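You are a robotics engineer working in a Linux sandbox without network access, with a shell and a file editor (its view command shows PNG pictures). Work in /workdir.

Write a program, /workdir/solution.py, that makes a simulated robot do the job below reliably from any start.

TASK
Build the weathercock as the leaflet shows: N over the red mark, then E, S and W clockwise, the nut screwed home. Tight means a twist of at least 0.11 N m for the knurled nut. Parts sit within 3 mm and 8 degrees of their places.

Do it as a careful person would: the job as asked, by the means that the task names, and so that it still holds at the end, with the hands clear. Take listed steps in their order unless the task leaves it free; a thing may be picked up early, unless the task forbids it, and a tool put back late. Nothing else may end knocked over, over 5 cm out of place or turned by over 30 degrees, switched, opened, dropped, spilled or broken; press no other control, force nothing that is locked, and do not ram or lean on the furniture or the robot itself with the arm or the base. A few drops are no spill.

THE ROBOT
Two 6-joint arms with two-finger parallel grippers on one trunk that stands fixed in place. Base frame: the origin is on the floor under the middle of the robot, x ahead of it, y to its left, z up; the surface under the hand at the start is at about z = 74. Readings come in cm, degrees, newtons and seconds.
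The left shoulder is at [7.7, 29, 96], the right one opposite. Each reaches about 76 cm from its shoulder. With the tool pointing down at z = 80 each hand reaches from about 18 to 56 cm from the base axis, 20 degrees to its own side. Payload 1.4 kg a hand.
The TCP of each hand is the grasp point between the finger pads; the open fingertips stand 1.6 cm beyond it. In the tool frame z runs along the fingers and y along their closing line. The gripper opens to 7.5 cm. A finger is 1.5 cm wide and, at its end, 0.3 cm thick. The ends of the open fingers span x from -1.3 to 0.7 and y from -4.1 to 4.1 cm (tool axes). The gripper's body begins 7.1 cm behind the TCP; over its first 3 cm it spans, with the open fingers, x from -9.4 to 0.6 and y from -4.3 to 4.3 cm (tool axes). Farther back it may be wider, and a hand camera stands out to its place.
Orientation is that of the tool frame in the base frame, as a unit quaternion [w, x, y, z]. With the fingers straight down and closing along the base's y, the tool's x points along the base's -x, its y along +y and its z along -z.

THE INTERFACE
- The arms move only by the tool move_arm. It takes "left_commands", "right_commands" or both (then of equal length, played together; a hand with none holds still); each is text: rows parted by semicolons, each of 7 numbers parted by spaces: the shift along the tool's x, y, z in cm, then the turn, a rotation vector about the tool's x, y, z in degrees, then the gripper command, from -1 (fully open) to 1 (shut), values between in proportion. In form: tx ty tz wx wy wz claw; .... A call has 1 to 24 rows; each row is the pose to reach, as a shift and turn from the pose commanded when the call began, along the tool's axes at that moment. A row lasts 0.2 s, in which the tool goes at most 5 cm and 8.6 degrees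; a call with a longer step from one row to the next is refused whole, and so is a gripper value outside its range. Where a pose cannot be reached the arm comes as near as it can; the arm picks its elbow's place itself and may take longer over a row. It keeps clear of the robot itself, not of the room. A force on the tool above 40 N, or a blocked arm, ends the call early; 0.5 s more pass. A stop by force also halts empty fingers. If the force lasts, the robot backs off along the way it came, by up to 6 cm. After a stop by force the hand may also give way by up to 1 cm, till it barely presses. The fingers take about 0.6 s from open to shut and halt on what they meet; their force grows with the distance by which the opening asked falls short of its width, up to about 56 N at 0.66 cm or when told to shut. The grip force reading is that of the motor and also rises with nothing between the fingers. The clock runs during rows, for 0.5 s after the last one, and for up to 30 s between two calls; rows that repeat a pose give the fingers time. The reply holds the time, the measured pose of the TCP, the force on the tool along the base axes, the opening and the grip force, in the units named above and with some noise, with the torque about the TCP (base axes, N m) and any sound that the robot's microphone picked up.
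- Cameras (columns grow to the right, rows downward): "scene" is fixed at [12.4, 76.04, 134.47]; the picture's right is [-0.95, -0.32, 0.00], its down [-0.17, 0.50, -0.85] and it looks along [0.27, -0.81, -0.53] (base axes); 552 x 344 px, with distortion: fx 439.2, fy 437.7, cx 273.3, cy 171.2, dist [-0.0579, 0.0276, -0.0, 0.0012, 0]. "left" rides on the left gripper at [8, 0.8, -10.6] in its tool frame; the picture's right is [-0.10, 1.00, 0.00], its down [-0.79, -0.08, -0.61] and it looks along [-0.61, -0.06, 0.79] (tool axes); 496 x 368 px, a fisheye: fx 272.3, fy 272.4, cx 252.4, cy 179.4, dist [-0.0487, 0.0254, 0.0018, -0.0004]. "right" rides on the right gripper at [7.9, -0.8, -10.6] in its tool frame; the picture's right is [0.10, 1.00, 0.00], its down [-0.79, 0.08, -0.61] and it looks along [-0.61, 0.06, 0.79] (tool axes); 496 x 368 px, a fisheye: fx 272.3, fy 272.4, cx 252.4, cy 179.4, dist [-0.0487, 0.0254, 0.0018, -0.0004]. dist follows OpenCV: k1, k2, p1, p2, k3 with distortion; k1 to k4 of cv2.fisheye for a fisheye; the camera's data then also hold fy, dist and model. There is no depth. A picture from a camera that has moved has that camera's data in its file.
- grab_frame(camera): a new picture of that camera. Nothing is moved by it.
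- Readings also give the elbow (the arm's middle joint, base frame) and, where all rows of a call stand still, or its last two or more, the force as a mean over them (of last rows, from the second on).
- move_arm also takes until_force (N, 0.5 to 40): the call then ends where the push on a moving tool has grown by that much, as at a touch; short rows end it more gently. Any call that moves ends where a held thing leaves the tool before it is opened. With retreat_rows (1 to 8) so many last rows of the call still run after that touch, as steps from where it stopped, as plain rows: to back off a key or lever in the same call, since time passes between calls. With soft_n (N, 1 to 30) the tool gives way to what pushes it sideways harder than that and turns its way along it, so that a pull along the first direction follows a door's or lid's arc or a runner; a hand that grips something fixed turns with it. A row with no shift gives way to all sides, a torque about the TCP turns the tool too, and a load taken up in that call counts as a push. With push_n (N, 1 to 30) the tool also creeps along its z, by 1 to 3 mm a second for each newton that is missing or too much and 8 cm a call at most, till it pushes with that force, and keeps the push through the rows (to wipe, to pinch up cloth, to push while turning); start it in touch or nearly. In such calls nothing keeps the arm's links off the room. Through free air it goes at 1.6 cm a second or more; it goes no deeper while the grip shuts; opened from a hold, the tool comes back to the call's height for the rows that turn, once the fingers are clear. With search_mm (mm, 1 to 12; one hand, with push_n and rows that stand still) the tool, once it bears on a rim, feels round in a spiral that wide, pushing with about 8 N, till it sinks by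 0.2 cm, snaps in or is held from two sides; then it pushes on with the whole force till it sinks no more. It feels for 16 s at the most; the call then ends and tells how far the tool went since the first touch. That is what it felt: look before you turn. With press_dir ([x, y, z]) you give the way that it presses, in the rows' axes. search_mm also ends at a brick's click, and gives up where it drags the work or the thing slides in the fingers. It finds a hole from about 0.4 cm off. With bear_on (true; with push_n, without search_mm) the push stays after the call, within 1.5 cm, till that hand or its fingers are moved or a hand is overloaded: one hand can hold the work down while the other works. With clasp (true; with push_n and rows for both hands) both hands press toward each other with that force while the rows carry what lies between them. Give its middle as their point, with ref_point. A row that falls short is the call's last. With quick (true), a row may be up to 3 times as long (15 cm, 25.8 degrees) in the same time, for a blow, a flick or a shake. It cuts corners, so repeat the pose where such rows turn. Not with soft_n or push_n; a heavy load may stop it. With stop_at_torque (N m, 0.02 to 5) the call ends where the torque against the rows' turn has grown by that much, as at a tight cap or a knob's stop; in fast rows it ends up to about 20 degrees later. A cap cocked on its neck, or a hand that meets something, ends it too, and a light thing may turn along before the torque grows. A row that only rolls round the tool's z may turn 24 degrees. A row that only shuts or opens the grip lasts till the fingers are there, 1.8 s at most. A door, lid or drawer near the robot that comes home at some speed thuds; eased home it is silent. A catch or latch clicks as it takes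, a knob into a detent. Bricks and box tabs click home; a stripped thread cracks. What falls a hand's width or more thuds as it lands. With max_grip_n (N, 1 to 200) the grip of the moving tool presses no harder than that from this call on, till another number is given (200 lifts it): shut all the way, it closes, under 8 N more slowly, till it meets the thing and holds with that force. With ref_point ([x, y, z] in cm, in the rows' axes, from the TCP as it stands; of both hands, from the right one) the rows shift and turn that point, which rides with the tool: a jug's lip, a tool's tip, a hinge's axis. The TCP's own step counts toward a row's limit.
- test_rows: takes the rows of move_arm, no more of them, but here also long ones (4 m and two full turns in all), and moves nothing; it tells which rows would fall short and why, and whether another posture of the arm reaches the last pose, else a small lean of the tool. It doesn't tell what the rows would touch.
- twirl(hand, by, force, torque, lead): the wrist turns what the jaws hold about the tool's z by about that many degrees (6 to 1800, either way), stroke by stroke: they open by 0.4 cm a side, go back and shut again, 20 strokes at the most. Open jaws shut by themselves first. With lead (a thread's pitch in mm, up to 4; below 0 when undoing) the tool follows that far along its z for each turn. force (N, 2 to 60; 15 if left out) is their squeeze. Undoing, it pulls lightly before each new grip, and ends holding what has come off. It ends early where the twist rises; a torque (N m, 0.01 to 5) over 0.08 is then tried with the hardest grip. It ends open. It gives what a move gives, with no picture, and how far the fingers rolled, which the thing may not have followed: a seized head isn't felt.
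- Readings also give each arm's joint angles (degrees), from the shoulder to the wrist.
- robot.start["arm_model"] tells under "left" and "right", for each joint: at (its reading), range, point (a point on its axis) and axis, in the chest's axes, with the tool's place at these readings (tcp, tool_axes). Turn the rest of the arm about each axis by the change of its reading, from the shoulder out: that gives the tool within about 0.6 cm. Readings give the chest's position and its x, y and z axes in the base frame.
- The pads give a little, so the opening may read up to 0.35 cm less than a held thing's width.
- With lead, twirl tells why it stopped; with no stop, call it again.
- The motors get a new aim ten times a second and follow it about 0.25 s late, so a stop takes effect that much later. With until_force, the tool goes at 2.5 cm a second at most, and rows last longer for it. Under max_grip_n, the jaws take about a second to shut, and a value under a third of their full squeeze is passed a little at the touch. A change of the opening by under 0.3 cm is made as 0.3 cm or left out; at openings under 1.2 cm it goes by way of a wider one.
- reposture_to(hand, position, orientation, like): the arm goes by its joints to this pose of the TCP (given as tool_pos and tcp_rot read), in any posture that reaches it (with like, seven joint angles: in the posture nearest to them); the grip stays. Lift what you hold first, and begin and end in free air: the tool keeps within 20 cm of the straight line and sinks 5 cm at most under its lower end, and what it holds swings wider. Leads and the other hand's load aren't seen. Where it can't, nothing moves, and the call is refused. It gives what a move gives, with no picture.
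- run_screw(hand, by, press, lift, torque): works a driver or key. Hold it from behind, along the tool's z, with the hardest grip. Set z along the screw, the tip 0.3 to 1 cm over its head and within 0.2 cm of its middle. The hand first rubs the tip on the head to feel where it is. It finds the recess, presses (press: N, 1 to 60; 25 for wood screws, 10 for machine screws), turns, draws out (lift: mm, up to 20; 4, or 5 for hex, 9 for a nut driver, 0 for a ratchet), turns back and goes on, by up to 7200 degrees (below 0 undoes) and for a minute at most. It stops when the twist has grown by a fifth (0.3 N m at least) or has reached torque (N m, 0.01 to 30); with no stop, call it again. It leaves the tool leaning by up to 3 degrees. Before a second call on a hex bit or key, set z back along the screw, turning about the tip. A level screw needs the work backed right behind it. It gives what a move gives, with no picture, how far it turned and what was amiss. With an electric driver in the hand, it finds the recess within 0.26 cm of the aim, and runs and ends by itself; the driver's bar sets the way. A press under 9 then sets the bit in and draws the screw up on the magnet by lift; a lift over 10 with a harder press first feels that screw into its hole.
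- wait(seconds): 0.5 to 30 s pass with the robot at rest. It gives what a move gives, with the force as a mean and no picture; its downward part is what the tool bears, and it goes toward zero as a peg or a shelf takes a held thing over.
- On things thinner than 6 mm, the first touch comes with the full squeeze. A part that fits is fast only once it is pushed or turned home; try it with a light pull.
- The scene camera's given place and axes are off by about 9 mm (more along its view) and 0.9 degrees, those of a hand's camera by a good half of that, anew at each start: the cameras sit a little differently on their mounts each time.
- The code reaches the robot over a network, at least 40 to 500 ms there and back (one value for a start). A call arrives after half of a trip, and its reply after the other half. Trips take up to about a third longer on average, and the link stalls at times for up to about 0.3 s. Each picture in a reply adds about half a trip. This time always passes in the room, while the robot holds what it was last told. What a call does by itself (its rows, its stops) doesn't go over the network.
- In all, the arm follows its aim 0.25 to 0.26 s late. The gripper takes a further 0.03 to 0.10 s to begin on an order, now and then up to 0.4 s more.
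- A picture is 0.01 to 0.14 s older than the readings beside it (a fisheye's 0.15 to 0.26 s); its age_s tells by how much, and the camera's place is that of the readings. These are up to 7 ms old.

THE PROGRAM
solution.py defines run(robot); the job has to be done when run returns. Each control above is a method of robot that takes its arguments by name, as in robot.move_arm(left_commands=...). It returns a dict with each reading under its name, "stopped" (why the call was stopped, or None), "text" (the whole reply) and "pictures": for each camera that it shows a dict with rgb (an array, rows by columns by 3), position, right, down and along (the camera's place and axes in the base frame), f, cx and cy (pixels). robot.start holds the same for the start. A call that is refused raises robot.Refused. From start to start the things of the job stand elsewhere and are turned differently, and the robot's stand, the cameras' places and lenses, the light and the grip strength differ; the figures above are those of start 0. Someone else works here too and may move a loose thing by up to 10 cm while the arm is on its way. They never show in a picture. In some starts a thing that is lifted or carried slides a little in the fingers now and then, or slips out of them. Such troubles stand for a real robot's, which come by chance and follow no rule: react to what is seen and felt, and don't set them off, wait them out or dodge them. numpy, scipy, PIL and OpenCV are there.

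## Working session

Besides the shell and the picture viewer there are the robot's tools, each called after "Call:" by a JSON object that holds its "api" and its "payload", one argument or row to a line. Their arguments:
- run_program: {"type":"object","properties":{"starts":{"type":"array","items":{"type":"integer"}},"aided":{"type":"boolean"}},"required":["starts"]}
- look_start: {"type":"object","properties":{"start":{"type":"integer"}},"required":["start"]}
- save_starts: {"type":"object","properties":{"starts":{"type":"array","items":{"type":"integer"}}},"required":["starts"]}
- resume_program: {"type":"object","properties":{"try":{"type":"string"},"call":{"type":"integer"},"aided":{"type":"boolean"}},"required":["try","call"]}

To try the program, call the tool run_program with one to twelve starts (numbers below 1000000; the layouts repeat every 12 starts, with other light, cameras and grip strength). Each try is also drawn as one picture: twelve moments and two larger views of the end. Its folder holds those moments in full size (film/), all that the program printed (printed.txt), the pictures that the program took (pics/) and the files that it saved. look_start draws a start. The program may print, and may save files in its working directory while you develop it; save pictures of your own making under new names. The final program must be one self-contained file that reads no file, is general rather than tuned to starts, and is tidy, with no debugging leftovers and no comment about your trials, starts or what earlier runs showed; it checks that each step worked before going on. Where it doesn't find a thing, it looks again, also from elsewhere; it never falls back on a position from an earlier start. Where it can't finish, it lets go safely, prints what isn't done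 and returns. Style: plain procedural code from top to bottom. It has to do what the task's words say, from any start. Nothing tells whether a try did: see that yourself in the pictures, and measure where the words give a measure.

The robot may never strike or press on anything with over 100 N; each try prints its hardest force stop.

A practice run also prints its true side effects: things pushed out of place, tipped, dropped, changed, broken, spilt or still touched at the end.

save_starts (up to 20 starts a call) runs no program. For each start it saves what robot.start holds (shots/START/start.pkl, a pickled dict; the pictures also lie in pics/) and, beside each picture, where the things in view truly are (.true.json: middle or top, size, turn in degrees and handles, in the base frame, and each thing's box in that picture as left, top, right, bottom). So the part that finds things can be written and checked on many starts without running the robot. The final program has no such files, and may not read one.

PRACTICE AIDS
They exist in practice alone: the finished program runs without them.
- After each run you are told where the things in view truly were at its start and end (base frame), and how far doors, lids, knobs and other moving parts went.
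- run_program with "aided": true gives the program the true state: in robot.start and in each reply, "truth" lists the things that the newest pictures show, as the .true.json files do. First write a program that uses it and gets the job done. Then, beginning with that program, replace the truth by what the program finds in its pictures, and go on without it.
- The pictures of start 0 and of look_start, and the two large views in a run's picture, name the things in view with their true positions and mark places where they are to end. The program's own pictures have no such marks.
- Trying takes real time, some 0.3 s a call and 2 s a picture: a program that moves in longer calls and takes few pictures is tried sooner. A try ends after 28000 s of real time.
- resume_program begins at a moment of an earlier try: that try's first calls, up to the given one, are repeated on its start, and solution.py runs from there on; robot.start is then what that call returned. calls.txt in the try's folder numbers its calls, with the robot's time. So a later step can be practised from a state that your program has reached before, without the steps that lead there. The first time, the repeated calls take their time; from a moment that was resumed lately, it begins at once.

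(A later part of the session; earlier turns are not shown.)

```bash
cd /workdir && cat src/d_shapes.py src/f_fitting.py
```

```text
# ---------------------------------------------------------------- shapes, each a set of convex pieces

def block(xs, ys, zs):
    return np.array(list(itertools.product(xs, ys, zs)), float)


def lathe(*profile, sides=24):
    """Corners of a body turned about z; the profile is pairs of radius and height."""
    angles = (np.arange(sides) + 0.5) * 2 * math.pi / sides
    return np.array([(r * math.cos(a), r * math.sin(a), z) for r, z in profile for a in angles])


def square(*profile):
    """Corners of a body with a square section; the profile is pairs of width and height."""
    return lathe(*[(width / math.sqrt(2), z) for width, z in profile], sides=4)


def plate(thickness, *outline):
    """Corners of an upright plate with an outline in x and z."""
    return np.array([(x, y, z) for x, z in outline for y in (-thickness / 2, thickness / 2)])


def ball(radius, height):
    most = math.asin(height / 2 / radius)
    return lathe(*[(radius * math.cos(a), height / 2 + radius * math.sin(a)) for a in np.linspace(-most, most, 9)],
                 sides=20)


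def strokes(*lines):
    """The plates of a letter at the end of a compass arm; its lines have square ends and bevelled corners."""
    plates = []
    for line in lines:
        points = np.array(line, float) + (6.7, 0.8)
        along = 0.27 * unit(np.diff(points, axis=0))
        points[[0, -1]] += -along[0], along[-1]
        across = np.vstack([along, along[-1]])[:, ::-1] * (1, -1)
        plates += [plate(0.42, a + own, a - own, b + own, b - own, b + following, b - following)
                   for a, b, own, following in zip(points, points[1:], across, across[1:])]
    return plates


def convex(corners):
    """The planes of a convex hull, and its edges with the normals of the faces that meet there."""
    hull = ConvexHull(corners)
    faces, edges = hull.equations, []
    for face, (triangle, neighbours) in enumerate(zip(hull.simplices, hull.neighbors)):
        for k, other in enumerate(neighbours):
            if other > face and faces[face, :3] @ faces[other, :3] < 0.9999:
                edges.append(np.r_[corners[np.delete(triangle, k)], faces[[face, other], :3]])
    return faces[np.unique(faces.round(4), axis=0, return_index=True)[1]], np.array(edges)


def make_shape(**pieces):
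    """A shape from lists of convex pieces, one list for each material."""
    corners = [piece for group in pieces.values() for piece in group]
    planes, edges = zip(*map(convex, corners))
    every = np.vstack(corners)
    middle = (every.min(0) + every.max(0)) / 2
    return {"pieces": corners, "corners": every, "middle": middle, "radius": length(every - middle).max(),
            "material": np.array([material for material, group in pieces.items() for _ in group]),
            "planes": np.vstack(planes), "first": np.cumsum([0] + [len(group) for group in planes[:-1]]),
            "edges": np.vstack(edges), "edge piece": np.repeat(np.arange(len(edges)), [len(group) for group in edges])}


def bore(width, *heights, sides=16):
    """The dark mouths of a hole along z."""
    radius = width / 2 * (math.sqrt(2) if sides == 4 else 1)
    return [lathe((radius, z - 0.02), (radius, z + 0.02), sides=sides) for z in heights]


def outside(shape, points):
    """About how far points, in the shape's frame, lie outside it."""
    beyond = shape["planes"][:, :3] @ points.T + shape["planes"][:, 3:]
    return np.maximum.reduceat(beyond, shape["first"]).min(0)


def skin(shape):
    """Points spread over the shape's surface."""
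    if "skin" not in shape:
        step, points = np.clip(shape["radius"] / 20, 0.3, 1.0), []
        for piece in shape["pieces"]:
            for a, b, c in piece[ConvexHull(piece).simplices]:
                count = math.ceil(1.5 * max(length(a - b), length(b - c), length(c - a)) / step)
                u, v = np.array(np.triu_indices(count + 1))[:, :, None] / count
                points.append(a * u + b * (v - u) + c * (1 - v))
        points = np.vstack(points)
        shape["skin"] = points[np.unique((points / step).round(), axis=0, return_index=True)[1]]
    return shape["skin"]


SOCKET_OUT = 3.08
LETTERS = {"N": [[(-1.1, -1.5), (-1.1, 1.5), (1.1, -1.5), (1.1, 1.5)]],
           "E": [[(1.1, 1.5), (-1.1, 1.5), (-1.1, -1.5), (1.1, -1.5)], [(-1.1, 0), (0.55, 0)]],
           "S": [[(1.1, 1.15), (0.66, 1.5), (-0.66, 1.5), (-1.1, 1.15), (-1.1, 0.45), (-0.66, 0), (0.66, 0),
                  (1.1, -0.45), (1.1, -1.15), (0.66, -1.5), (-0.66, -1.5), (-1.1, -1.15)]],
           "W": [[(-1.35, 1.5), (-0.67, -1.5), (0, 0.75), (0.67, -1.5), (1.35, 1.5)]]}
SHAPES = {
    "foot": make_shape(
        black=[lathe((7.5, 0), (7.5, 1.1), sides=40), lathe((2.45, 1.1), (1.45, 2.4))],
        steel=[square((1.1, 2.4), (1.1, 9.4), (0.7, 10.0)), lathe((0.365, 9.9), (0.365, 17.3), sides=12),
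               lathe((0.315, 17.3), (0.315, 19.2), (0.03, 19.6), sides=12)],
        red=[np.array([(x, y, z) for x, y in ((-7.2, 0), (-5.9, 1.15), (-5.9, -1.15)) for z in (0.7, 1.13)])]),
    "large ball": make_shape(copper=[ball(2.67, 4.6)], hole=bore(1.6, 0, 4.6)),
    "hub": make_shape(
        gold=[lathe((4.3, 0), (4.3, 1.6), sides=32), lathe((1.3, 1.6), (1.3, 3.0))],
        hole=bore(1.13, 0, 3.0, sides=4) + [carry(turn("z", a) @ shift(SOCKET_OUT), bore(0.98, 1.6, sides=4)[0])
                                           for a in (0, 90, 180, 270)]),
    "small ball": make_shape(copper=[ball(1.87, 3.2)], hole=bore(0.8, 0, 3.2)),
    "ring": make_shape(white=[lathe((1.2, 0), (1.2, 0.8))], hole=bore(0.8, 0, 0.8)),
    "arrow": make_shape(
        black=[lathe((1.2, 0), (1.2, 2.4))] + [block((s * 1.15, s * 7.4), (-0.275, 0.275), (0.925, 1.475)) for s in (-1, 1)],
        gold=[plate(0.4, (6.8, 0.08), (6.8, 2.32), (10.2, 1.2))]
        + [plate(0.4, (-5.15, 1.2), (-6.2, z), (-10.2, z), (-9.2, 1.2)) for z in (0, 2.4)],
        hole=bore(0.8, 0, 2.4)),
    "nut": make_shape(gold=[lathe((1.4, 0), (1.4, 1.2))], hole=bore(0.8, 0, 1.2)),
    "cockerel": make_shape(
        copper=[lathe((1.56, 0), (1.56, 1.8), (0.58, 2.45))] + [plate(1.0, *part) for part in (
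            [(-0.5, 2.4), (0.5, 2.4), (1.0, 3.7), (-1.0, 3.7)],
            [(-1.0, 3.65), (1.0, 3.6), (2.0, 4.05), (2.75, 4.7), (3.0, 5.5), (3.1, 6.8), (0.4, 6.85), (-1.2, 6.6), (-3.0, 4.9)],
            [(1.3, 6.8), (3.1, 6.8), (3.7, 7.6), (3.7, 8.8), (2.9, 9.4), (2.1, 8.5)],
            [(2.1, 8.5), (3.4, 9.0), (3.2, 10.0), (2.4, 10.25), (1.8, 9.7)],
            [(3.6, 8.4), (4.35, 8.6), (3.6, 8.85)],
            [(-1.0, 6.6), (-1.55, 7.9), (-2.4, 8.8), (-3.4, 9.0), (-4.4, 8.5), (-5.2, 7.4), (-5.65, 5.8), (-3.5, 4.2),
             (-2.9, 4.9)])],
        hole=bore(0.8, 0)),
    "rack": make_shape(wood=[block((-10, 10), (-3.3, 0.7), (0, 2.4)), block((-10, 10), (2.3, 3.3), (0, 2.9)),
                             block((-10, 10), (0.7, 2.3), (0, 0.6))]),
    "leaflet": make_shape(white=[plate(43, (0, 0.3), (18, 26.6), (18.3, 26.4), (0.4, 0))],
                          stand=[plate(30, (3, 0), (12, 13), (19, 0))]),
    "unknown": make_shape(white=[block((17, 100), (-70, 70), (0, 11)), block((44, 100), (-25, 35), (0, 19.7)),
                                 plate(70, (69, 0), (88, 27), (100, 0))]),
}
for letter, lines in LETTERS.items():
    SHAPES[letter] = make_shape(
        black=[square((1.6, 0), (1.6, 1.6)), square((0.8, -1.6), (1.0, -1.4), (1.0, 0)),
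               block((0.8, 5.55), (-0.275, 0.275), (0.525, 1.075))],
        gold=strokes(*lines))

FINGER = [block((-0.45, 0.62), (0, 0.22), [1.58]), block((-1.8, 0.6), (0, 0.45), [0]),
          block((-4.7, 0.55), (0.1, 1.5), [-3]),
          np.vstack([block([-9.3], (0.2, 2.3), [-5.2]), block((-9.3, 0.5), (0.2, 2.4), (-5.5, -6.9))])]
PALM = [block((-9.7, 0.9), (-4.6, 4.6), (-8.9, -5.9)), block((-9.7, -7), (-3.5, 3.5), (-11.3, -8.6)),
        lathe((3.4, -8.6), (3.4, -20), sides=8) - (4.4, 0, 0), block((-1.5, 8), (-1.2, 1.2), (-13.2, -11.6)),
        carry(shift(8.8, 0, -12.3) @ turn("y", -37.5), block((-1.5, 1.5), (-2.4, 2.4), (-1.5, 1.15)))]
PALM_SHAPE = make_shape(black=PALM)
LINKS = {1: make_shape(black=[lathe((4.2, -3), (4.2, 30), sides=8)]),
         2: make_shape(black=[block((-9.5, 3.5), (-3.5, 3.5), (-3.5, 6)), block((-9.5, -2.5), (-3.5, 3.5), (6, 27.5))]),
         3: make_shape(black=[block((-9, 3.5), (-3.5, 3.5), (-2, 10.9))])}
TRUNK = make_shape(black=[block((-10, 17), (-46.5, 46.5), (81, 87.5)), lathe((5, 87), (5, 150), sides=8) - (5, 0, 0),
                          block((-12, 10), (-9, 9), (132, 155))])
grippers = {}


def finger_pieces(gap):
    return [(np.vstack(FINGER[k:k + 2]) + (0, gap / 2, 0)) * (1, s, 1) for k in range(3) for s in (-1, 1)]


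def fingers_shape(gap):
    return make_shape(black=finger_pieces(gap)[:4])


def gripper(gap):
    """The gripper's shape in the tool's frame."""
    gap = round(max(0.0, gap) * 20) / 20
    if gap not in grippers:
        grippers[gap] = make_shape(black=PALM + finger_pieces(gap))
    return grippers[gap]


# ---------------------------------------------------------------- fitting shapes to pictures

JOINT_PLAY = np.array([0.1, 0.05, 0.05, 0.07, 0.07, 0.12])
things = {}


def thing_pose(thing, stances):
    """A thing's pose in the base frame. It is kept in the frame of the tool that holds it or the thing that it is on."""
    if thing["on"]:
        return thing_pose(things[thing["on"]], stances) @ thing["pose"]
    return stances[thing["hand"]]["frames"][6] @ thing["pose"] if thing["hand"] else thing["pose"]


def place_of(thing):
    return thing_pose(thing, stances_now())


def bearers(thing):
    """The thing and those that it is built onto."""
    return [thing] + (bearers(things[thing["on"]]) if thing["on"] else [])


def robot_pieces(stances):
    pieces = []
    for stance in stances.values():
        pieces.append((gripper(stance["gap"]), stance["frames"][6]))
        pieces += [(shape, stance["frames"][k]) for k, shape in LINKS.items()]
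    return pieces


def first_hits(scene, eye, points):
    """For the rays from the eye through points: where they first meet a shape (1 at the point), and its material."""
    nearest, material = np.full(len(points), np.inf), np.full(len(points), "", "U6")
    ways = unit(points - eye)
    for shape, pose in scene:
        middle = carry(pose, shape["middle"]) - eye
        near = np.flatnonzero(length(middle - np.maximum(ways @ middle, 0)[:, None] * ways) < shape["radius"])
        if len(near):
            normals = shape["planes"][:, :3] @ pose[:3, :3].T
            closing = normals @ (points[near] - eye).T + 1e-9
            meet = -(normals @ (eye - pose[:3, 3]) + shape["planes"][:, 3])[:, None] / closing
            enter = np.maximum.reduceat(np.where(closing < 0, meet, -np.inf), shape["first"])
            leave = np.minimum.reduceat(np.where(closing > 0, meet, np.inf), shape["first"])
            enter[(enter > leave) | (enter < 0.02)] = np.inf
            closer = enter.min(0) < nearest[near]
            nearest[near[closer]] = enter.min(0)[closer]
            material[near[closer]] = shape["material"][enter.argmin(0)[closer]]
    return nearest, material


def in_picture(view, pixels, border=8):
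    lens = view["lens"]
    inside = (pixels > border) & (pixels < np.subtract(lens["size"], border + 1))
    return inside.all(-1) & (length(pixels - lens["middle"]) < 1.0 * lens["focus"][0])


def outline(shape, pose, view, scene):
    """Points on the shape's visible outlines (in its frame), the outward ways in the picture, and the materials."""
    eye, edges = carry(inverse(pose), view["camera"][:3, 3]), shape["edges"]
    facing = np.einsum("nkd,nd->nk", edges[:, 2:], eye - edges[:, 0]) > 0
    chosen = np.flatnonzero(facing[:, 0] != facing[:, 1])
    spans = length(np.cross(unit(edges[chosen, 0] - eye), unit(edges[chosen, 1] - eye))) * view["lens"]["focus"][0]
    ends = np.cumsum(spans)
    at = np.arange(1.0, ends[-1], max(2.0, ends[-1] / 400))
    k = np.searchsorted(ends, at)
    a, b, left, right = edges[chosen[k]].transpose(1, 0, 2)
    points = b + (a - b) * ((ends[k] - at) / spans[k])[:, None]
    depth, material = length(points - eye), shape["material"][shape["edge piece"][chosen[k]]]
    out = unit(np.cross(a - eye, b - eye))
    out *= (np.sign((out * (left + right)).sum(1)) * depth / view["lens"]["focus"][0])[:, None]
    pixels, ahead, aside = project(view, carry(pose, [points, points + 0.02 * unit(b - a), points + out]))
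    ways = unit(ahead - pixels)[:, ::-1] * (1, -1)
    ways *= np.sign((ways * (aside - pixels)).sum(1))[:, None]
    reach, met = first_hits(scene, view["camera"][:3, 3], carry(pose, np.vstack([points - 0.5 * out, points + 1.5 * out])))
    (inner, outer), (inner_met, outer_met) = reach.reshape(2, -1), met.reshape(2, -1)
    good = in_picture(view, pixels) & (inner_met == material) & (abs(inner - 1) * depth < 1.0)
    good &= (outer_met != material) & ((1 - outer) * depth < 0.6)
    return points[good], ways[good], material[good]


CONTRAST = {"black": (-0.8, -1.6, -0.8), "hole": (-1.6, -0.8, 0), "gold": (0.8, 1.6, -2.4), "copper": (3.2, -1.8, -1.4),
            "red": (3, -2, -1), "white": (2.4, 1.2, 0), "wood": (3, 0, -3), "steel": (0, 0, 0), "stand": (0, 0, 0)}


def find_edges(view, pixels, ways, material, search):
    """The three likeliest edges across each point of an outline: how far out they lie, and how well they suit."""
    offsets = np.arange(-search - 2, search + 2.1, 0.5)
    lines = pixels[:, None] + offsets[:, None] * ways[:, None]
    along = 0.7 * ways[:, None, ::-1] * (1, -1)
    colour = sum(sample(view["image"], lines + side * along) for side in (-1, 0, 1)) / 3
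    slope = length(colour[:, 2:] - colour[:, :-2])
    before, here, after = slope[:, 2:-4], slope[:, 3:-3], slope[:, 4:-2]
    tint = np.log(colour + 12)
    step = tint[:, 1:-7] - tint[:, 7:-1]
    suits = np.einsum("nkc,nc->nk", step, np.array([CONTRAST[name] for name in material]))
    suits = np.where((material == "steel")[:, None], 2 * length(step), suits)
    suits = np.clip(suits, 0, 1) * here / (here + 0.25 * here.max(1, keepdims=True) + 3) * 1.3
    suits *= (here > before) & (here >= after)
    places = offsets[4:-4] + 0.25 * (before - after) / np.minimum(before + after - 2 * here, -1e-6)
    best = np.argsort(-suits, 1)[:, :3]
    suits = np.take_along_axis(suits, best, 1)
    return np.take_along_axis(places, best, 1) * (suits > 0), suits


def scene_of(view, others):
    """All shapes, with their poses, that may hide something in a view."""
    return robot_pieces(view["stances"]) + [(thing["shape"], thing_pose(thing, view["stances"])) for thing in others]


def trace(view, thing, scene, search):
    """The thing's outline in a view with the edges found near it, or None if none of it shows."""
    pose = thing_pose(thing, view["stances"])
    if carry(inverse(view["camera"]) @ pose, thing["shape"]["middle"])[2] < 0:
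        return None
    points, ways, material = outline(thing["shape"], pose, view, scene)
    if len(points) < 4:
        return None
    pixels = project(view, carry(pose, points))
    places, suits = find_edges(view, pixels, ways, material, search)
    return {"view": view, "thing": thing, "points": points, "ways": ways, "material": material,
            "edges": places + (pixels * ways).sum(1)[:, None], "suits": suits}


def trace_misses(found):
    """How far the found edges lie from the outline, and how the outline moves with a shift of its points."""
    view, ways = found["view"], found["ways"]
    points = carry(thing_pose(found["thing"], view["stances"]), found["points"])
    across = (project(view, points + np.vstack([np.zeros(3), 0.001 * np.eye(3)])[:, None]) * ways).sum(2)
    return found["edges"] - across[0][:, None], points, (across[1:] - across[0]).T / 0.001


def support(traces):
    """The share of outline points that lie on a suiting edge."""
    if not traces:
        return 0.0
    return np.concatenate([(np.exp(-0.5 * (trace_misses(found)[0] / 0.9) ** 2) * np.minimum(1, 2 * found["suits"])).max(1)
                           for found in traces]).mean()


def fit(fitted, views, others=(), searches=(8, 4, 3), play=True):
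    """Moves things, within their spreads, till their outlines lie on the edges in the views.

    A thing's spread holds the shifts and turns that it may make, as columns, in its own frame about its "pivot".
    What is built onto it goes along. With play, the arms' joints may give a little in each view too.
    Each thing is told its "support" and how many outline points "showed".
    """
    stances = list({id(stance): stance for view in views for stance in view["stances"].values()}.values()) * play
    column = {id(item): 6 * k for k, item in enumerate(fitted + stances)}
    state = np.concatenate([np.zeros(6 * len(fitted))] + [stance["play"] / JOINT_PLAY for stance in stances])
    starts = [thing["pose"] @ shift(*thing["pivot"]) for thing in fitted]
    every = fitted + [thing for thing in others if id(thing) not in column]
    movers = {id(thing): [bearer for bearer in bearers(thing) if id(bearer) in column] for thing in every}
    for search in searches:
        scenes = [scene_of(view, every) for view in views]
        traces = [found for view, scene in zip(views, scenes) for thing in every
                  if movers[id(thing)] and (found := trace(view, thing, scene, search))]
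        for scale in np.geomspace(max(0.8, search / 2), 0.8 if search == searches[-1] else max(0.8, search / 5), 5):
            normal, pull = np.eye(len(state)), -state
            for found in traces:
                view, thing = found["view"], found["thing"]
                misses, points, slopes = trace_misses(found)
                shares = found["suits"] * np.exp(-0.5 * (misses / scale) ** 2)
                weight = shares.sum(1) / (shares.sum(1) + 0.15)
                miss = (shares * misses).sum(1) / (shares.sum(1) + 1e-9)
                moves = np.zeros((len(points), len(state)))
                for mover in movers[id(thing)]:
                    pose = thing_pose(mover, view["stances"])
                    turns = np.radians(np.cross(points - carry(pose, mover["pivot"]), slopes))
                    moves[:, column[id(mover)]:][:, :6] = np.c_[slopes @ pose[:3, :3], turns @ pose[:3, :3]] @ mover["spread"]
                for hand, sign in ((view["hand"], -1), (thing["hand"], 1)):
                    if hand and play:
                        stance = view["stances"][hand]
                        joints = np.c_[slopes, np.radians(np.cross(points, slopes))] @ jacobian(hand, stance["frames"], 0)
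                        moves[:, column[id(stance)]:][:, :6] += sign * joints * JOINT_PLAY
                weight /= (1.2 * scale) ** 2 * (1 + len(points) / 150)
                normal += moves.T * weight @ moves
                pull = pull + moves.T @ (weight * miss)
            state = state + np.linalg.solve(normal, pull)
            for thing, start, values in zip(fitted, starts, state.reshape(-1, 6)):
                thing["pose"] = start @ twist(thing["spread"] @ values) @ shift(*-thing["pivot"])
            for stance, values in zip(stances, state.reshape(-1, 6)[len(fitted):]):
                stance["play"] = values * JOINT_PLAY
            for view in views * play:
                place_view(view)
    for thing in fitted:
        own = [found for found in traces if any(mover is thing for mover in movers[id(found["thing"])])]
        thing.update(support=support(own), showed=sum(len(found["points"]) for found in own))
    return traces


def new_thing(name, pose, hand=None):
    return {"name": name, "shape": SHAPES[name], "pose": pose, "hand": hand, "on": None,
            "pivot": SHAPES[name]["middle"], "spread": np.zeros((6, 6))}


def loosen(thing, shifts, turns):
    """Sets how far a fit may shift and turn the thing, along the axes of the frame that it is kept in."""
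    thing["spread"] = np.kron(np.eye(2), thing["pose"][:3, :3].T) * np.r_[np.ones(3) * shifts, np.ones(3) * turns]
    return thing
```

```bash
cd /workdir && cat src/g_paths.py src/h_calibration.py
```

```text
# ---------------------------------------------------------------- keeping clear

PARKED = np.array([-35.0, -15, 110, 60, 90, 0])
SWEEP = np.radians([65, 70, 52, 28, 22, 14])
MARGIN = 2.5
chance = np.random.default_rng(1)


def held_by(hand):
    return next((thing for thing in things.values() if thing["hand"] == hand), None)


def obstacles_for(hand):
    """The shapes, with their poses, that an arm has to keep clear of."""
    return ([(thing["shape"], place_of(thing)) for thing in things.values() if thing["hand"] != hand] + [(TRUNK, np.eye(4))]
            + [(padded(shape), pose) for shape, pose in robot_pieces({OTHER[hand]: arms[OTHER[hand]]["stance"]})])


def padded(shape):
    """A shape that stands for one with a centimetre more all round."""
    return {**shape, "planes": shape["planes"] - (0, 0, 0, 1), "skin": skin(shape), "radius": shape["radius"] + 1}


def separation(movers, obstacles, enough=8.0):
    """The least distance between two lists of shapes with their poses, as far as it is less than enough."""
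    middles = np.array([carry(pose, shape["middle"]) for shape, pose in obstacles])
    radii = np.array([shape["radius"] for shape, _ in obstacles])
    for mover in movers:
        apart = length(middles - carry(mover[1], mover[0]["middle"])) - radii - mover[0]["radius"]
        for k in np.flatnonzero(apart < enough):
            (small, small_pose), (large, large_pose) = sorted([mover, obstacles[k]], key=lambda item: item[0]["radius"])
            pose = inverse(large_pose) @ small_pose
            if outside(large, carry(pose, small["middle"][None]))[0] < enough + small["radius"]:
                enough = min(enough, outside(large, carry(pose, skin(small))).min())
    return enough


def height_of(shape, pose):
    """How far a shape's lowest corner is above the table."""
    return (shape["corners"] @ pose[2, :3]).min() + pose[2, 3] - TABLE


def clearance(hand, q, obstacles, gap=None, load=None, floor=True):
    """How far the arm at readings q, with its load (shape and pose in the tool's frame), is from touching."""
    frames = arms[hand]["stand"] @ chain(hand, q + arms[hand]["offset"])
    movers = [(gripper(arms[hand]["gap"] if gap is None else gap), frames[6])]
    movers += [(load[0], frames[6] @ load[1])] if load else []
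    least = separation(movers, [(LINKS[1], frames[1])], min(height_of(*mover) for mover in movers) if floor else 8.0)
    return separation(movers + [(LINKS[k], frames[k]) for k in (2, 3)], obstacles, min(least, 8.0))


def find_path(hand, goal):
    """Corners of a clear way through the joints to the goal, or None. Near its ends it may pass closer to things."""
    start, obstacles, held = arms[hand]["q"], obstacles_for(hand), held_by(hand)
    load = held and (held["shape"], held["pose"])
    ends = [(q, clearance(hand, q, obstacles, load=load) - 0.2) for q in (start, goal)]

    def free(a, b):
        span, done = abs(b - a) @ SWEEP, 0.0
        while done < span:
            q = a + (b - a) * done / span
            needed = min([MARGIN] + [room + 0.08 * abs(q - end) @ SWEEP for end, room in ends])
            spare = clearance(hand, q, obstacles, load=load) - needed
            if spare < 0:
                return False
            done += 1.5 * spare + 1.5
        return True

    trees = [[[start]], [[goal]]]
    if free(start, goal):
        return [start, goal]
    for attempt in range(1500):
        own, other = trees[attempt % 2], trees[1 - attempt % 2]
        wish = start + (goal - start) * chance.random() + (chance.normal(size=6) - (0, 0.7, 0, 0, 0, 0)) * (8 + attempt / 15)
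        branch = min(own, key=lambda path: abs(path[-1] - wish) @ SWEEP)
        q = branch[-1] + (wish - branch[-1]) * min(1, 25 / (abs(wish - branch[-1]) @ SWEEP))
        if joint_room(hand, q) > 2 and free(q, branch[-1]):
            own.append(branch + [q])
            meeting = min(other, key=lambda path: abs(path[-1] - q) @ SWEEP)
            if free(q, meeting[-1]):
                path = (own[-1] + meeting[::-1])[::1 - 2 * (attempt % 2)]
                corners = [0]
                while corners[-1] < len(path) - 1:
                    first = corners[-1]
                    corners.append(next(k for k in range(len(path) - 1, first, -1)
                                        if k == first + 1 or free(path[first], path[k])))
                return [path[k] for k in corners]
    return None


def travel(hand, goal):
    """Takes the arm to the joint readings by a clear way, sending the other arm off first if it is in the way."""
    if clearance(hand, goal, obstacles_for(hand)[-4:]) < min(MARGIN, clearance(hand, goal, [(TRUNK, np.eye(4))])):
        park(OTHER[hand])
    corners = find_path(hand, goal)
    if corners is None:
        raise Failed("no clear way for the %s arm" % hand)
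    take_stance(hand, np.zeros(6))
    path = []
    for a, b in zip(corners, corners[1:]):
        count = 2 + math.ceil(max(abs(b - a).max() / 5, abs(b - a) @ SWEEP / 6))
        path += [a + (b - a) * share for share in eased(count)]
    follow(hand, path)
    learn_bias(hand, 0.6)


def park(hand):
    if abs(arms[hand]["q"] - PARKED).max() > 3:
        travel(hand, PARKED)


# ---------------------------------------------------------------- calibration

MAP_CORNER, MAP_STEP, MAP_SIZE = np.array([12.0, -70.0]), 0.125, (1120, 656)
ARM_SPREAD = np.r_[[3.0] * 6, 0.01, 0.02, 0.04, 0.2, 0.3, 0.2, 0.01, 0.01, 0.01, 0.07, 0.07, 0.05, [0.35] * 3, [0.8] * 3]
STAND_SPREAD = np.array([0.001, 0.001, 1.0, 1.0, 1.0, 0.001])
SURVEY = [(29, -14, 116, 48, 100, 7), (67, -11, 144, -10, 142, 108), (1, 46, 41, 73, 94, 100), (3, 3, 140, -11, 30, 111),
          (-70, 4, 125, 76, 40, 57), (23, 44, 40, 75, 88, 4), (43, 42, 47, 60, 91, 12), (55, -6, 146, -10, 148, -84),
          (30, 26, 91, 74, 139, -85), (51, 19, 111, 78, 158, 9), (24, 27, 71, 79, 100, -96), (9, -4, 109, 54, 67, -107),
          (-32, 3, 135, -23, 51, -107)]


def map_points(cells, height=TABLE):
    """The places of cells (column, row) of the table's map."""
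    flat = MAP_CORNER + MAP_STEP * np.asarray(cells, float)[..., ::-1]
    return np.concatenate([flat, np.full(flat.shape[:-1] + (1,), height)], -1)


def map_pixels(view, height=TABLE):
    """For each cell of the map its pixel in the view, and whether the view shows it well."""
    points = map_points(np.dstack(np.meshgrid(np.arange(3.5, MAP_SIZE[0], 8), np.arange(3.5, MAP_SIZE[1], 8))), height)
    rays = points - view["camera"][:3, 3]
    good = ((length(rays) < 65) & (unit(rays)[..., 2] < -0.35)).astype(np.uint8)
    pixels = cv2.resize(project(view, points).astype(np.float32), MAP_SIZE, interpolation=cv2.INTER_LINEAR)
    good = cv2.resize(good, MAP_SIZE, interpolation=cv2.INTER_NEAREST)
    return pixels, (good > 0) & (sample(view["clear"], pixels) > 0)


def table_grain(view):
    """The view laid flat on the table: its fine pattern, where that is valid, and where the table is bare."""
    pixels, good = map_pixels(view)
    colour = np.log(cv2.remap(view["rgb"], pixels, None, cv2.INTER_CUBIC).astype(np.float32) + 12)
    smooth = cv2.blur(colour, (7, 7))
    usual = np.median(smooth[good][::7], 0) if good.any() else np.zeros(3)
    off = smooth - usual.astype(np.float32)
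    foreign = (abs(off[..., 0] - off[..., 2]) > 0.25) | (abs(off[..., 1]) > 0.6)
    grain = colour[..., 0] - cv2.blur(cv2.blur(colour[..., 0], (13, 13)), (13, 13))
    return (grain, cv2.erode(good.astype(np.uint8), np.ones((25, 25), np.uint8), borderValue=0) > 0,
            cv2.dilate(foreign.astype(np.uint8), np.ones((27, 27), np.uint8)) == 0)


def grain_spots(grain, good, bare, lines):
    """The most telling spot in each patch of the map, and how well it is fixed in each direction.

    Plain lines count only if asked for and only on the bare table.
    """
    smooth = cv2.GaussianBlur(grain, (0, 0), 1)
    along_x, along_y = np.gradient(smooth)
    xx, xy, yy = (cv2.GaussianBlur(product, (0, 0), 4) for product in (along_x ** 2, along_x * along_y, along_y ** 2))
    mean, half = (xx + yy) / 2, np.hypot((xx - yy) / 2, xy)
    worth = good * np.where(bare & lines, mean - 0.9 * half, (mean - half) * (half < 0.8 * mean))
    spots = []
    for top, left in itertools.product(range(0, MAP_SIZE[1], 28), range(0, MAP_SIZE[0], 28)):
        _, best, _, (x, y) = cv2.minMaxLoc(worth[top:top + 28, left:left + 28])
        if best > 1e-5:
            x, y = x + left, y + top
            patch = np.stack([part[max(0, y - 10):y + 11, max(0, x - 10):x + 11].ravel() for part in (along_x, along_y)])
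            strength, ways = np.linalg.eigh(patch @ patch.T)
            share = strength[0] / strength[1]
            spots.append((x, y, ways.T * [[math.sqrt(share) * (share > 0.08)], [1]]))
    return spots


def best_match(patch, window, firm):
    """How far from the window's middle the patch fits, or None if no place stands out."""
    scores = cv2.matchTemplate(window, patch, cv2.TM_CCOEFF_NORMED)
    half = len(scores) // 2
    if not firm[0].any():
        sideways = np.tensordot([-firm[1, 1], firm[1, 0]], np.mgrid[-half:half + 1, -half:half + 1], 1)
        scores[abs(sideways) > 1.5] -= 1
    _, best, _, (x, y) = cv2.minMaxLoc(scores)
    if best < 0.75 or min(x, y) < 1 or max(x, y) > 2 * half - 1:
        return None
    scores[max(0, y - 3):y + 4, max(0, x - 3):x + 4] = -1
    if scores.max() > best - 0.08:
        return None
    found = window[y:y + 21, x:x + 21]
    patch, found = ((part - part.mean()) / part.std() for part in (patch, found))
    slopes = np.stack([part.ravel() for part in np.gradient((patch + found) / 2)], 1)
    normal = slopes.T @ slopes
    fine = np.linalg.solve(normal + 0.01 * np.trace(normal) * np.eye(2), slopes.T @ (patch - found).ravel())
    return np.array([x, y]) - half + np.clip(fine[::-1], -1, 1)


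def match_grain(views, search, across):
    """Pairs of pixels in two views that show the same spot on the table or on a thing that lies there."""
    flats = [table_grain(view) for view in views]
    reach, matches, bare_spots = 10 + search, {}, []
    for i, (grain, good, bare) in enumerate(flats):
        for x, y, firm in grain_spots(grain, good, bare, search < 12):
            if min(x, y, MAP_SIZE[0] - 1 - x, MAP_SIZE[1] - 1 - y) < reach:
                continue
            bare_spots.append(bare[y, x])
            for j, (other, other_good, _) in enumerate(flats):
                if j != i and other_good[y, x] and (across or views[j]["hand"] == views[i]["hand"]):
                    off = best_match(grain[y - 10:y + 11, x - 10:x + 11],
                                     other[y - reach:y + reach + 1, x - reach:x + reach + 1], firm)
                    if off is not None and other_good[y + round(off[1]), x + round(off[0])]:
                        matches.setdefault((i, j), []).append(((x, y), (x, y) + off, len(bare_spots) - 1, firm))
    for (i, j), found in matches.items():
        first, second, spot, firm = (np.array(column) for column in zip(*found))
        matches[i, j] = project(views[i], map_points(first)), project(views[j], map_points(second)), spot, firm
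    return matches, np.array(bare_spots)


def spot_moves(view, pixels, heights):
    """The spots behind pixels, and how they move with the camera's shift and turn."""
    spots = cast(view, pixels, TABLE + heights)
    rays = spots - view["camera"][:3, 3]
    flat = np.eye(3)[:2] - (rays[:, :2] / rays[:, 2:])[:, :, None] * [0, 0, 1]
    return spots[:, :2], np.concatenate([flat, np.radians(np.cross(rays[:, None], flat))], 2)


def calibration_moves(views):
    """How each camera moves with its arm's 24 constants, with the robot's stand and with the play of its joints."""
    moves = np.zeros((6 * len(views), 54 + 6 * len(views)))
    for i, view in enumerate(views):
        hand, eye, rows = view["hand"], view["camera"][:3, 3], slice(6 * i, 6 * i + 6)
        stance = view["stances"][hand]
        joints, torque = jacobian(hand, stance["frames"], eye), weight_torque(hand, stance["q"])
        first = 24 * HANDS.index(hand)
        moves[rows, first:first + 24] = np.hstack([joints, joints * torque, joints * np.tanh(torque / 0.03),
                                                   np.kron(np.eye(2), view["camera"][:3, :3])])
        moves[rows, 48:54] = np.eye(6)
        moves[6 * i:6 * i + 3, 51:54] = np.radians(np.cross(np.eye(3), eye - (0, 0, TABLE))).T
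        moves[rows, 54 + 6 * i:60 + 6 * i] = joints
    return moves


def adjust(views, matches, bare, state, coarse):
    """Fits the arms' constants so that the matched spots fall together; gives the share of them that does."""
    spread = np.r_[ARM_SPREAD, ARM_SPREAD, STAND_SPREAD, np.tile(JOINT_PLAY, len(views))]
    heights, count = np.zeros(len(bare)), 6 * len(views)
    for scale in np.r_[np.geomspace(coarse, 0.04, 12), [0.04] * 4]:
        normal, pull, misses = np.zeros((count, count)), np.zeros(count), []
        coupling = np.zeros((len(bare), count))
        own = np.where(bare, 1 / scale ** 2 / (1 + (heights / 0.15) ** 2) ** 2, 0) + 0.2
        own_pull = -own * heights
        for (i, j), (first, second, spot, firm) in matches.items():
            a, a_moves = spot_moves(views[i], first, heights[spot])
            b, b_moves = spot_moves(views[j], second, heights[spot])
            miss = firm @ (a - b)[:, :, None]
            misses.append(length(miss[:, :, 0]))
            weight = (1 / (1 + (misses[-1] / scale) ** 2) / (2 * scale))[:, None, None]
            miss, moves = weight * miss, weight * firm @ np.concatenate([a_moves, -b_moves], 2)
            lift = -moves[:, :, 2:3] - moves[:, :, 8:9]
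            index = np.r_[6 * i:6 * i + 6, 6 * j:6 * j + 6]
            normal[np.ix_(index, index)] += np.einsum("nka,nkb->ab", moves, moves)
            pull[index] -= (moves * miss).sum((0, 1))
            coupling[np.ix_(spot, index)] += (lift * moves).sum(1)
            own[spot] += (lift ** 2).sum((1, 2))
            own_pull[spot] -= (lift * miss).sum((1, 2))
        normal -= coupling.T / own @ coupling
        pull -= coupling.T @ (own_pull / own)
        moves = calibration_moves(views)
        step = np.linalg.solve(moves.T @ normal @ moves + np.diag(spread ** -2), moves.T @ pull - state / spread ** 2)
        heights = np.clip(heights + (own_pull - coupling @ (moves @ step)) / own, -3, 10)
        state += step
        for arm, change in zip(arms.values(), step[:48].reshape(2, 4, 6)):
            arm["offset"] += change[0]
            arm["flex"] += change[1]
            arm["slack"] += change[2]
            arm["mount"] = arm["mount"] @ twist(change[3])
            arm["stand"] = about((0, 0, TABLE), twist(step[48:54])) @ arm["stand"]
        for view, play in zip(views, state[54:].reshape(-1, 6)):
            view["stances"][view["hand"]]["play"] = play
            place_view(view)
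    return np.mean(np.concatenate(misses) < 0.06)


def clear_pixels(view):
    """A mask of the pixels that the robot itself does not cover."""
    columns, rows = view["lens"]["size"]
    rays = to_rays(view["lens"], np.dstack(np.meshgrid(np.arange(1.5, columns, 4), np.arange(1.5, rows, 4))))
    reach, _ = first_hits(robot_pieces(view["stances"]), view["camera"][:3, 3], carry(view["camera"], 30 * rays.reshape(-1, 3)))
    clear = np.isinf(reach).reshape(rays.shape[:2]) & (rays[..., 2] > 0.5)
    return cv2.erode(cv2.resize(clear.astype(np.uint8), (columns, rows)), np.ones((13, 13), np.uint8))


def align_fingers(hand, views):
    """The table cannot tell a turn of the last joint from one of the camera about it; the fingers' outline can."""
    fingers = {**new_thing("nut", np.eye(4), hand), "shape": fingers_shape(arms[hand]["gap"]), "pivot": -WRIST_TO_TOOL[:3, 3]}
    fit([loosen(fingers, 0, (0, 0, 2))], [view for view in views if view["hand"] == hand], play=False)
    arms[hand]["offset"][5] -= SIDE[hand] * untwist(fingers["pose"])[5]
    arms[hand]["mount"] = inverse(fingers["pose"]) @ arms[hand]["mount"]


def look_round(scatter=0.0):
    """Views of the whole table from many postures, high above anything on it; scatter varies the postures."""
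    things["unknown"] = new_thing("unknown", shift(0, 0, TABLE))
    views = []
    try:
        for hand in HANDS:
            park(OTHER[hand])
            for usual in SURVEY:
                q = usual + scatter * chance.uniform(-1, 1, 6)
                safe = joint_room(hand, q) > 5 and clearance(hand, q, obstacles_for(hand)) > MARGIN
                travel(hand, q if safe else np.array(usual, float))
                views.append(look(hand))
                views[-1]["clear"] = clear_pixels(views[-1])
    finally:
        del things["unknown"]
    return views


def calibrate(views):
    """Works out from views of the table where the hands and their cameras truly are."""
    state = np.zeros(54 + 6 * len(views))
    for search, across, coarse in ((24, False, 3), (32, True, 3), (10, True, 0.3)):
        share = adjust(views, *match_grain(views, search, across), state, coarse)
    if share < 0.4:
        raise Failed("the views of the table do not agree, so the arms are not calibrated")
    for hand in HANDS:
        align_fingers(hand, views)
        take_stance(hand, np.zeros(6))
    for view in views:
        place_view(view)
```

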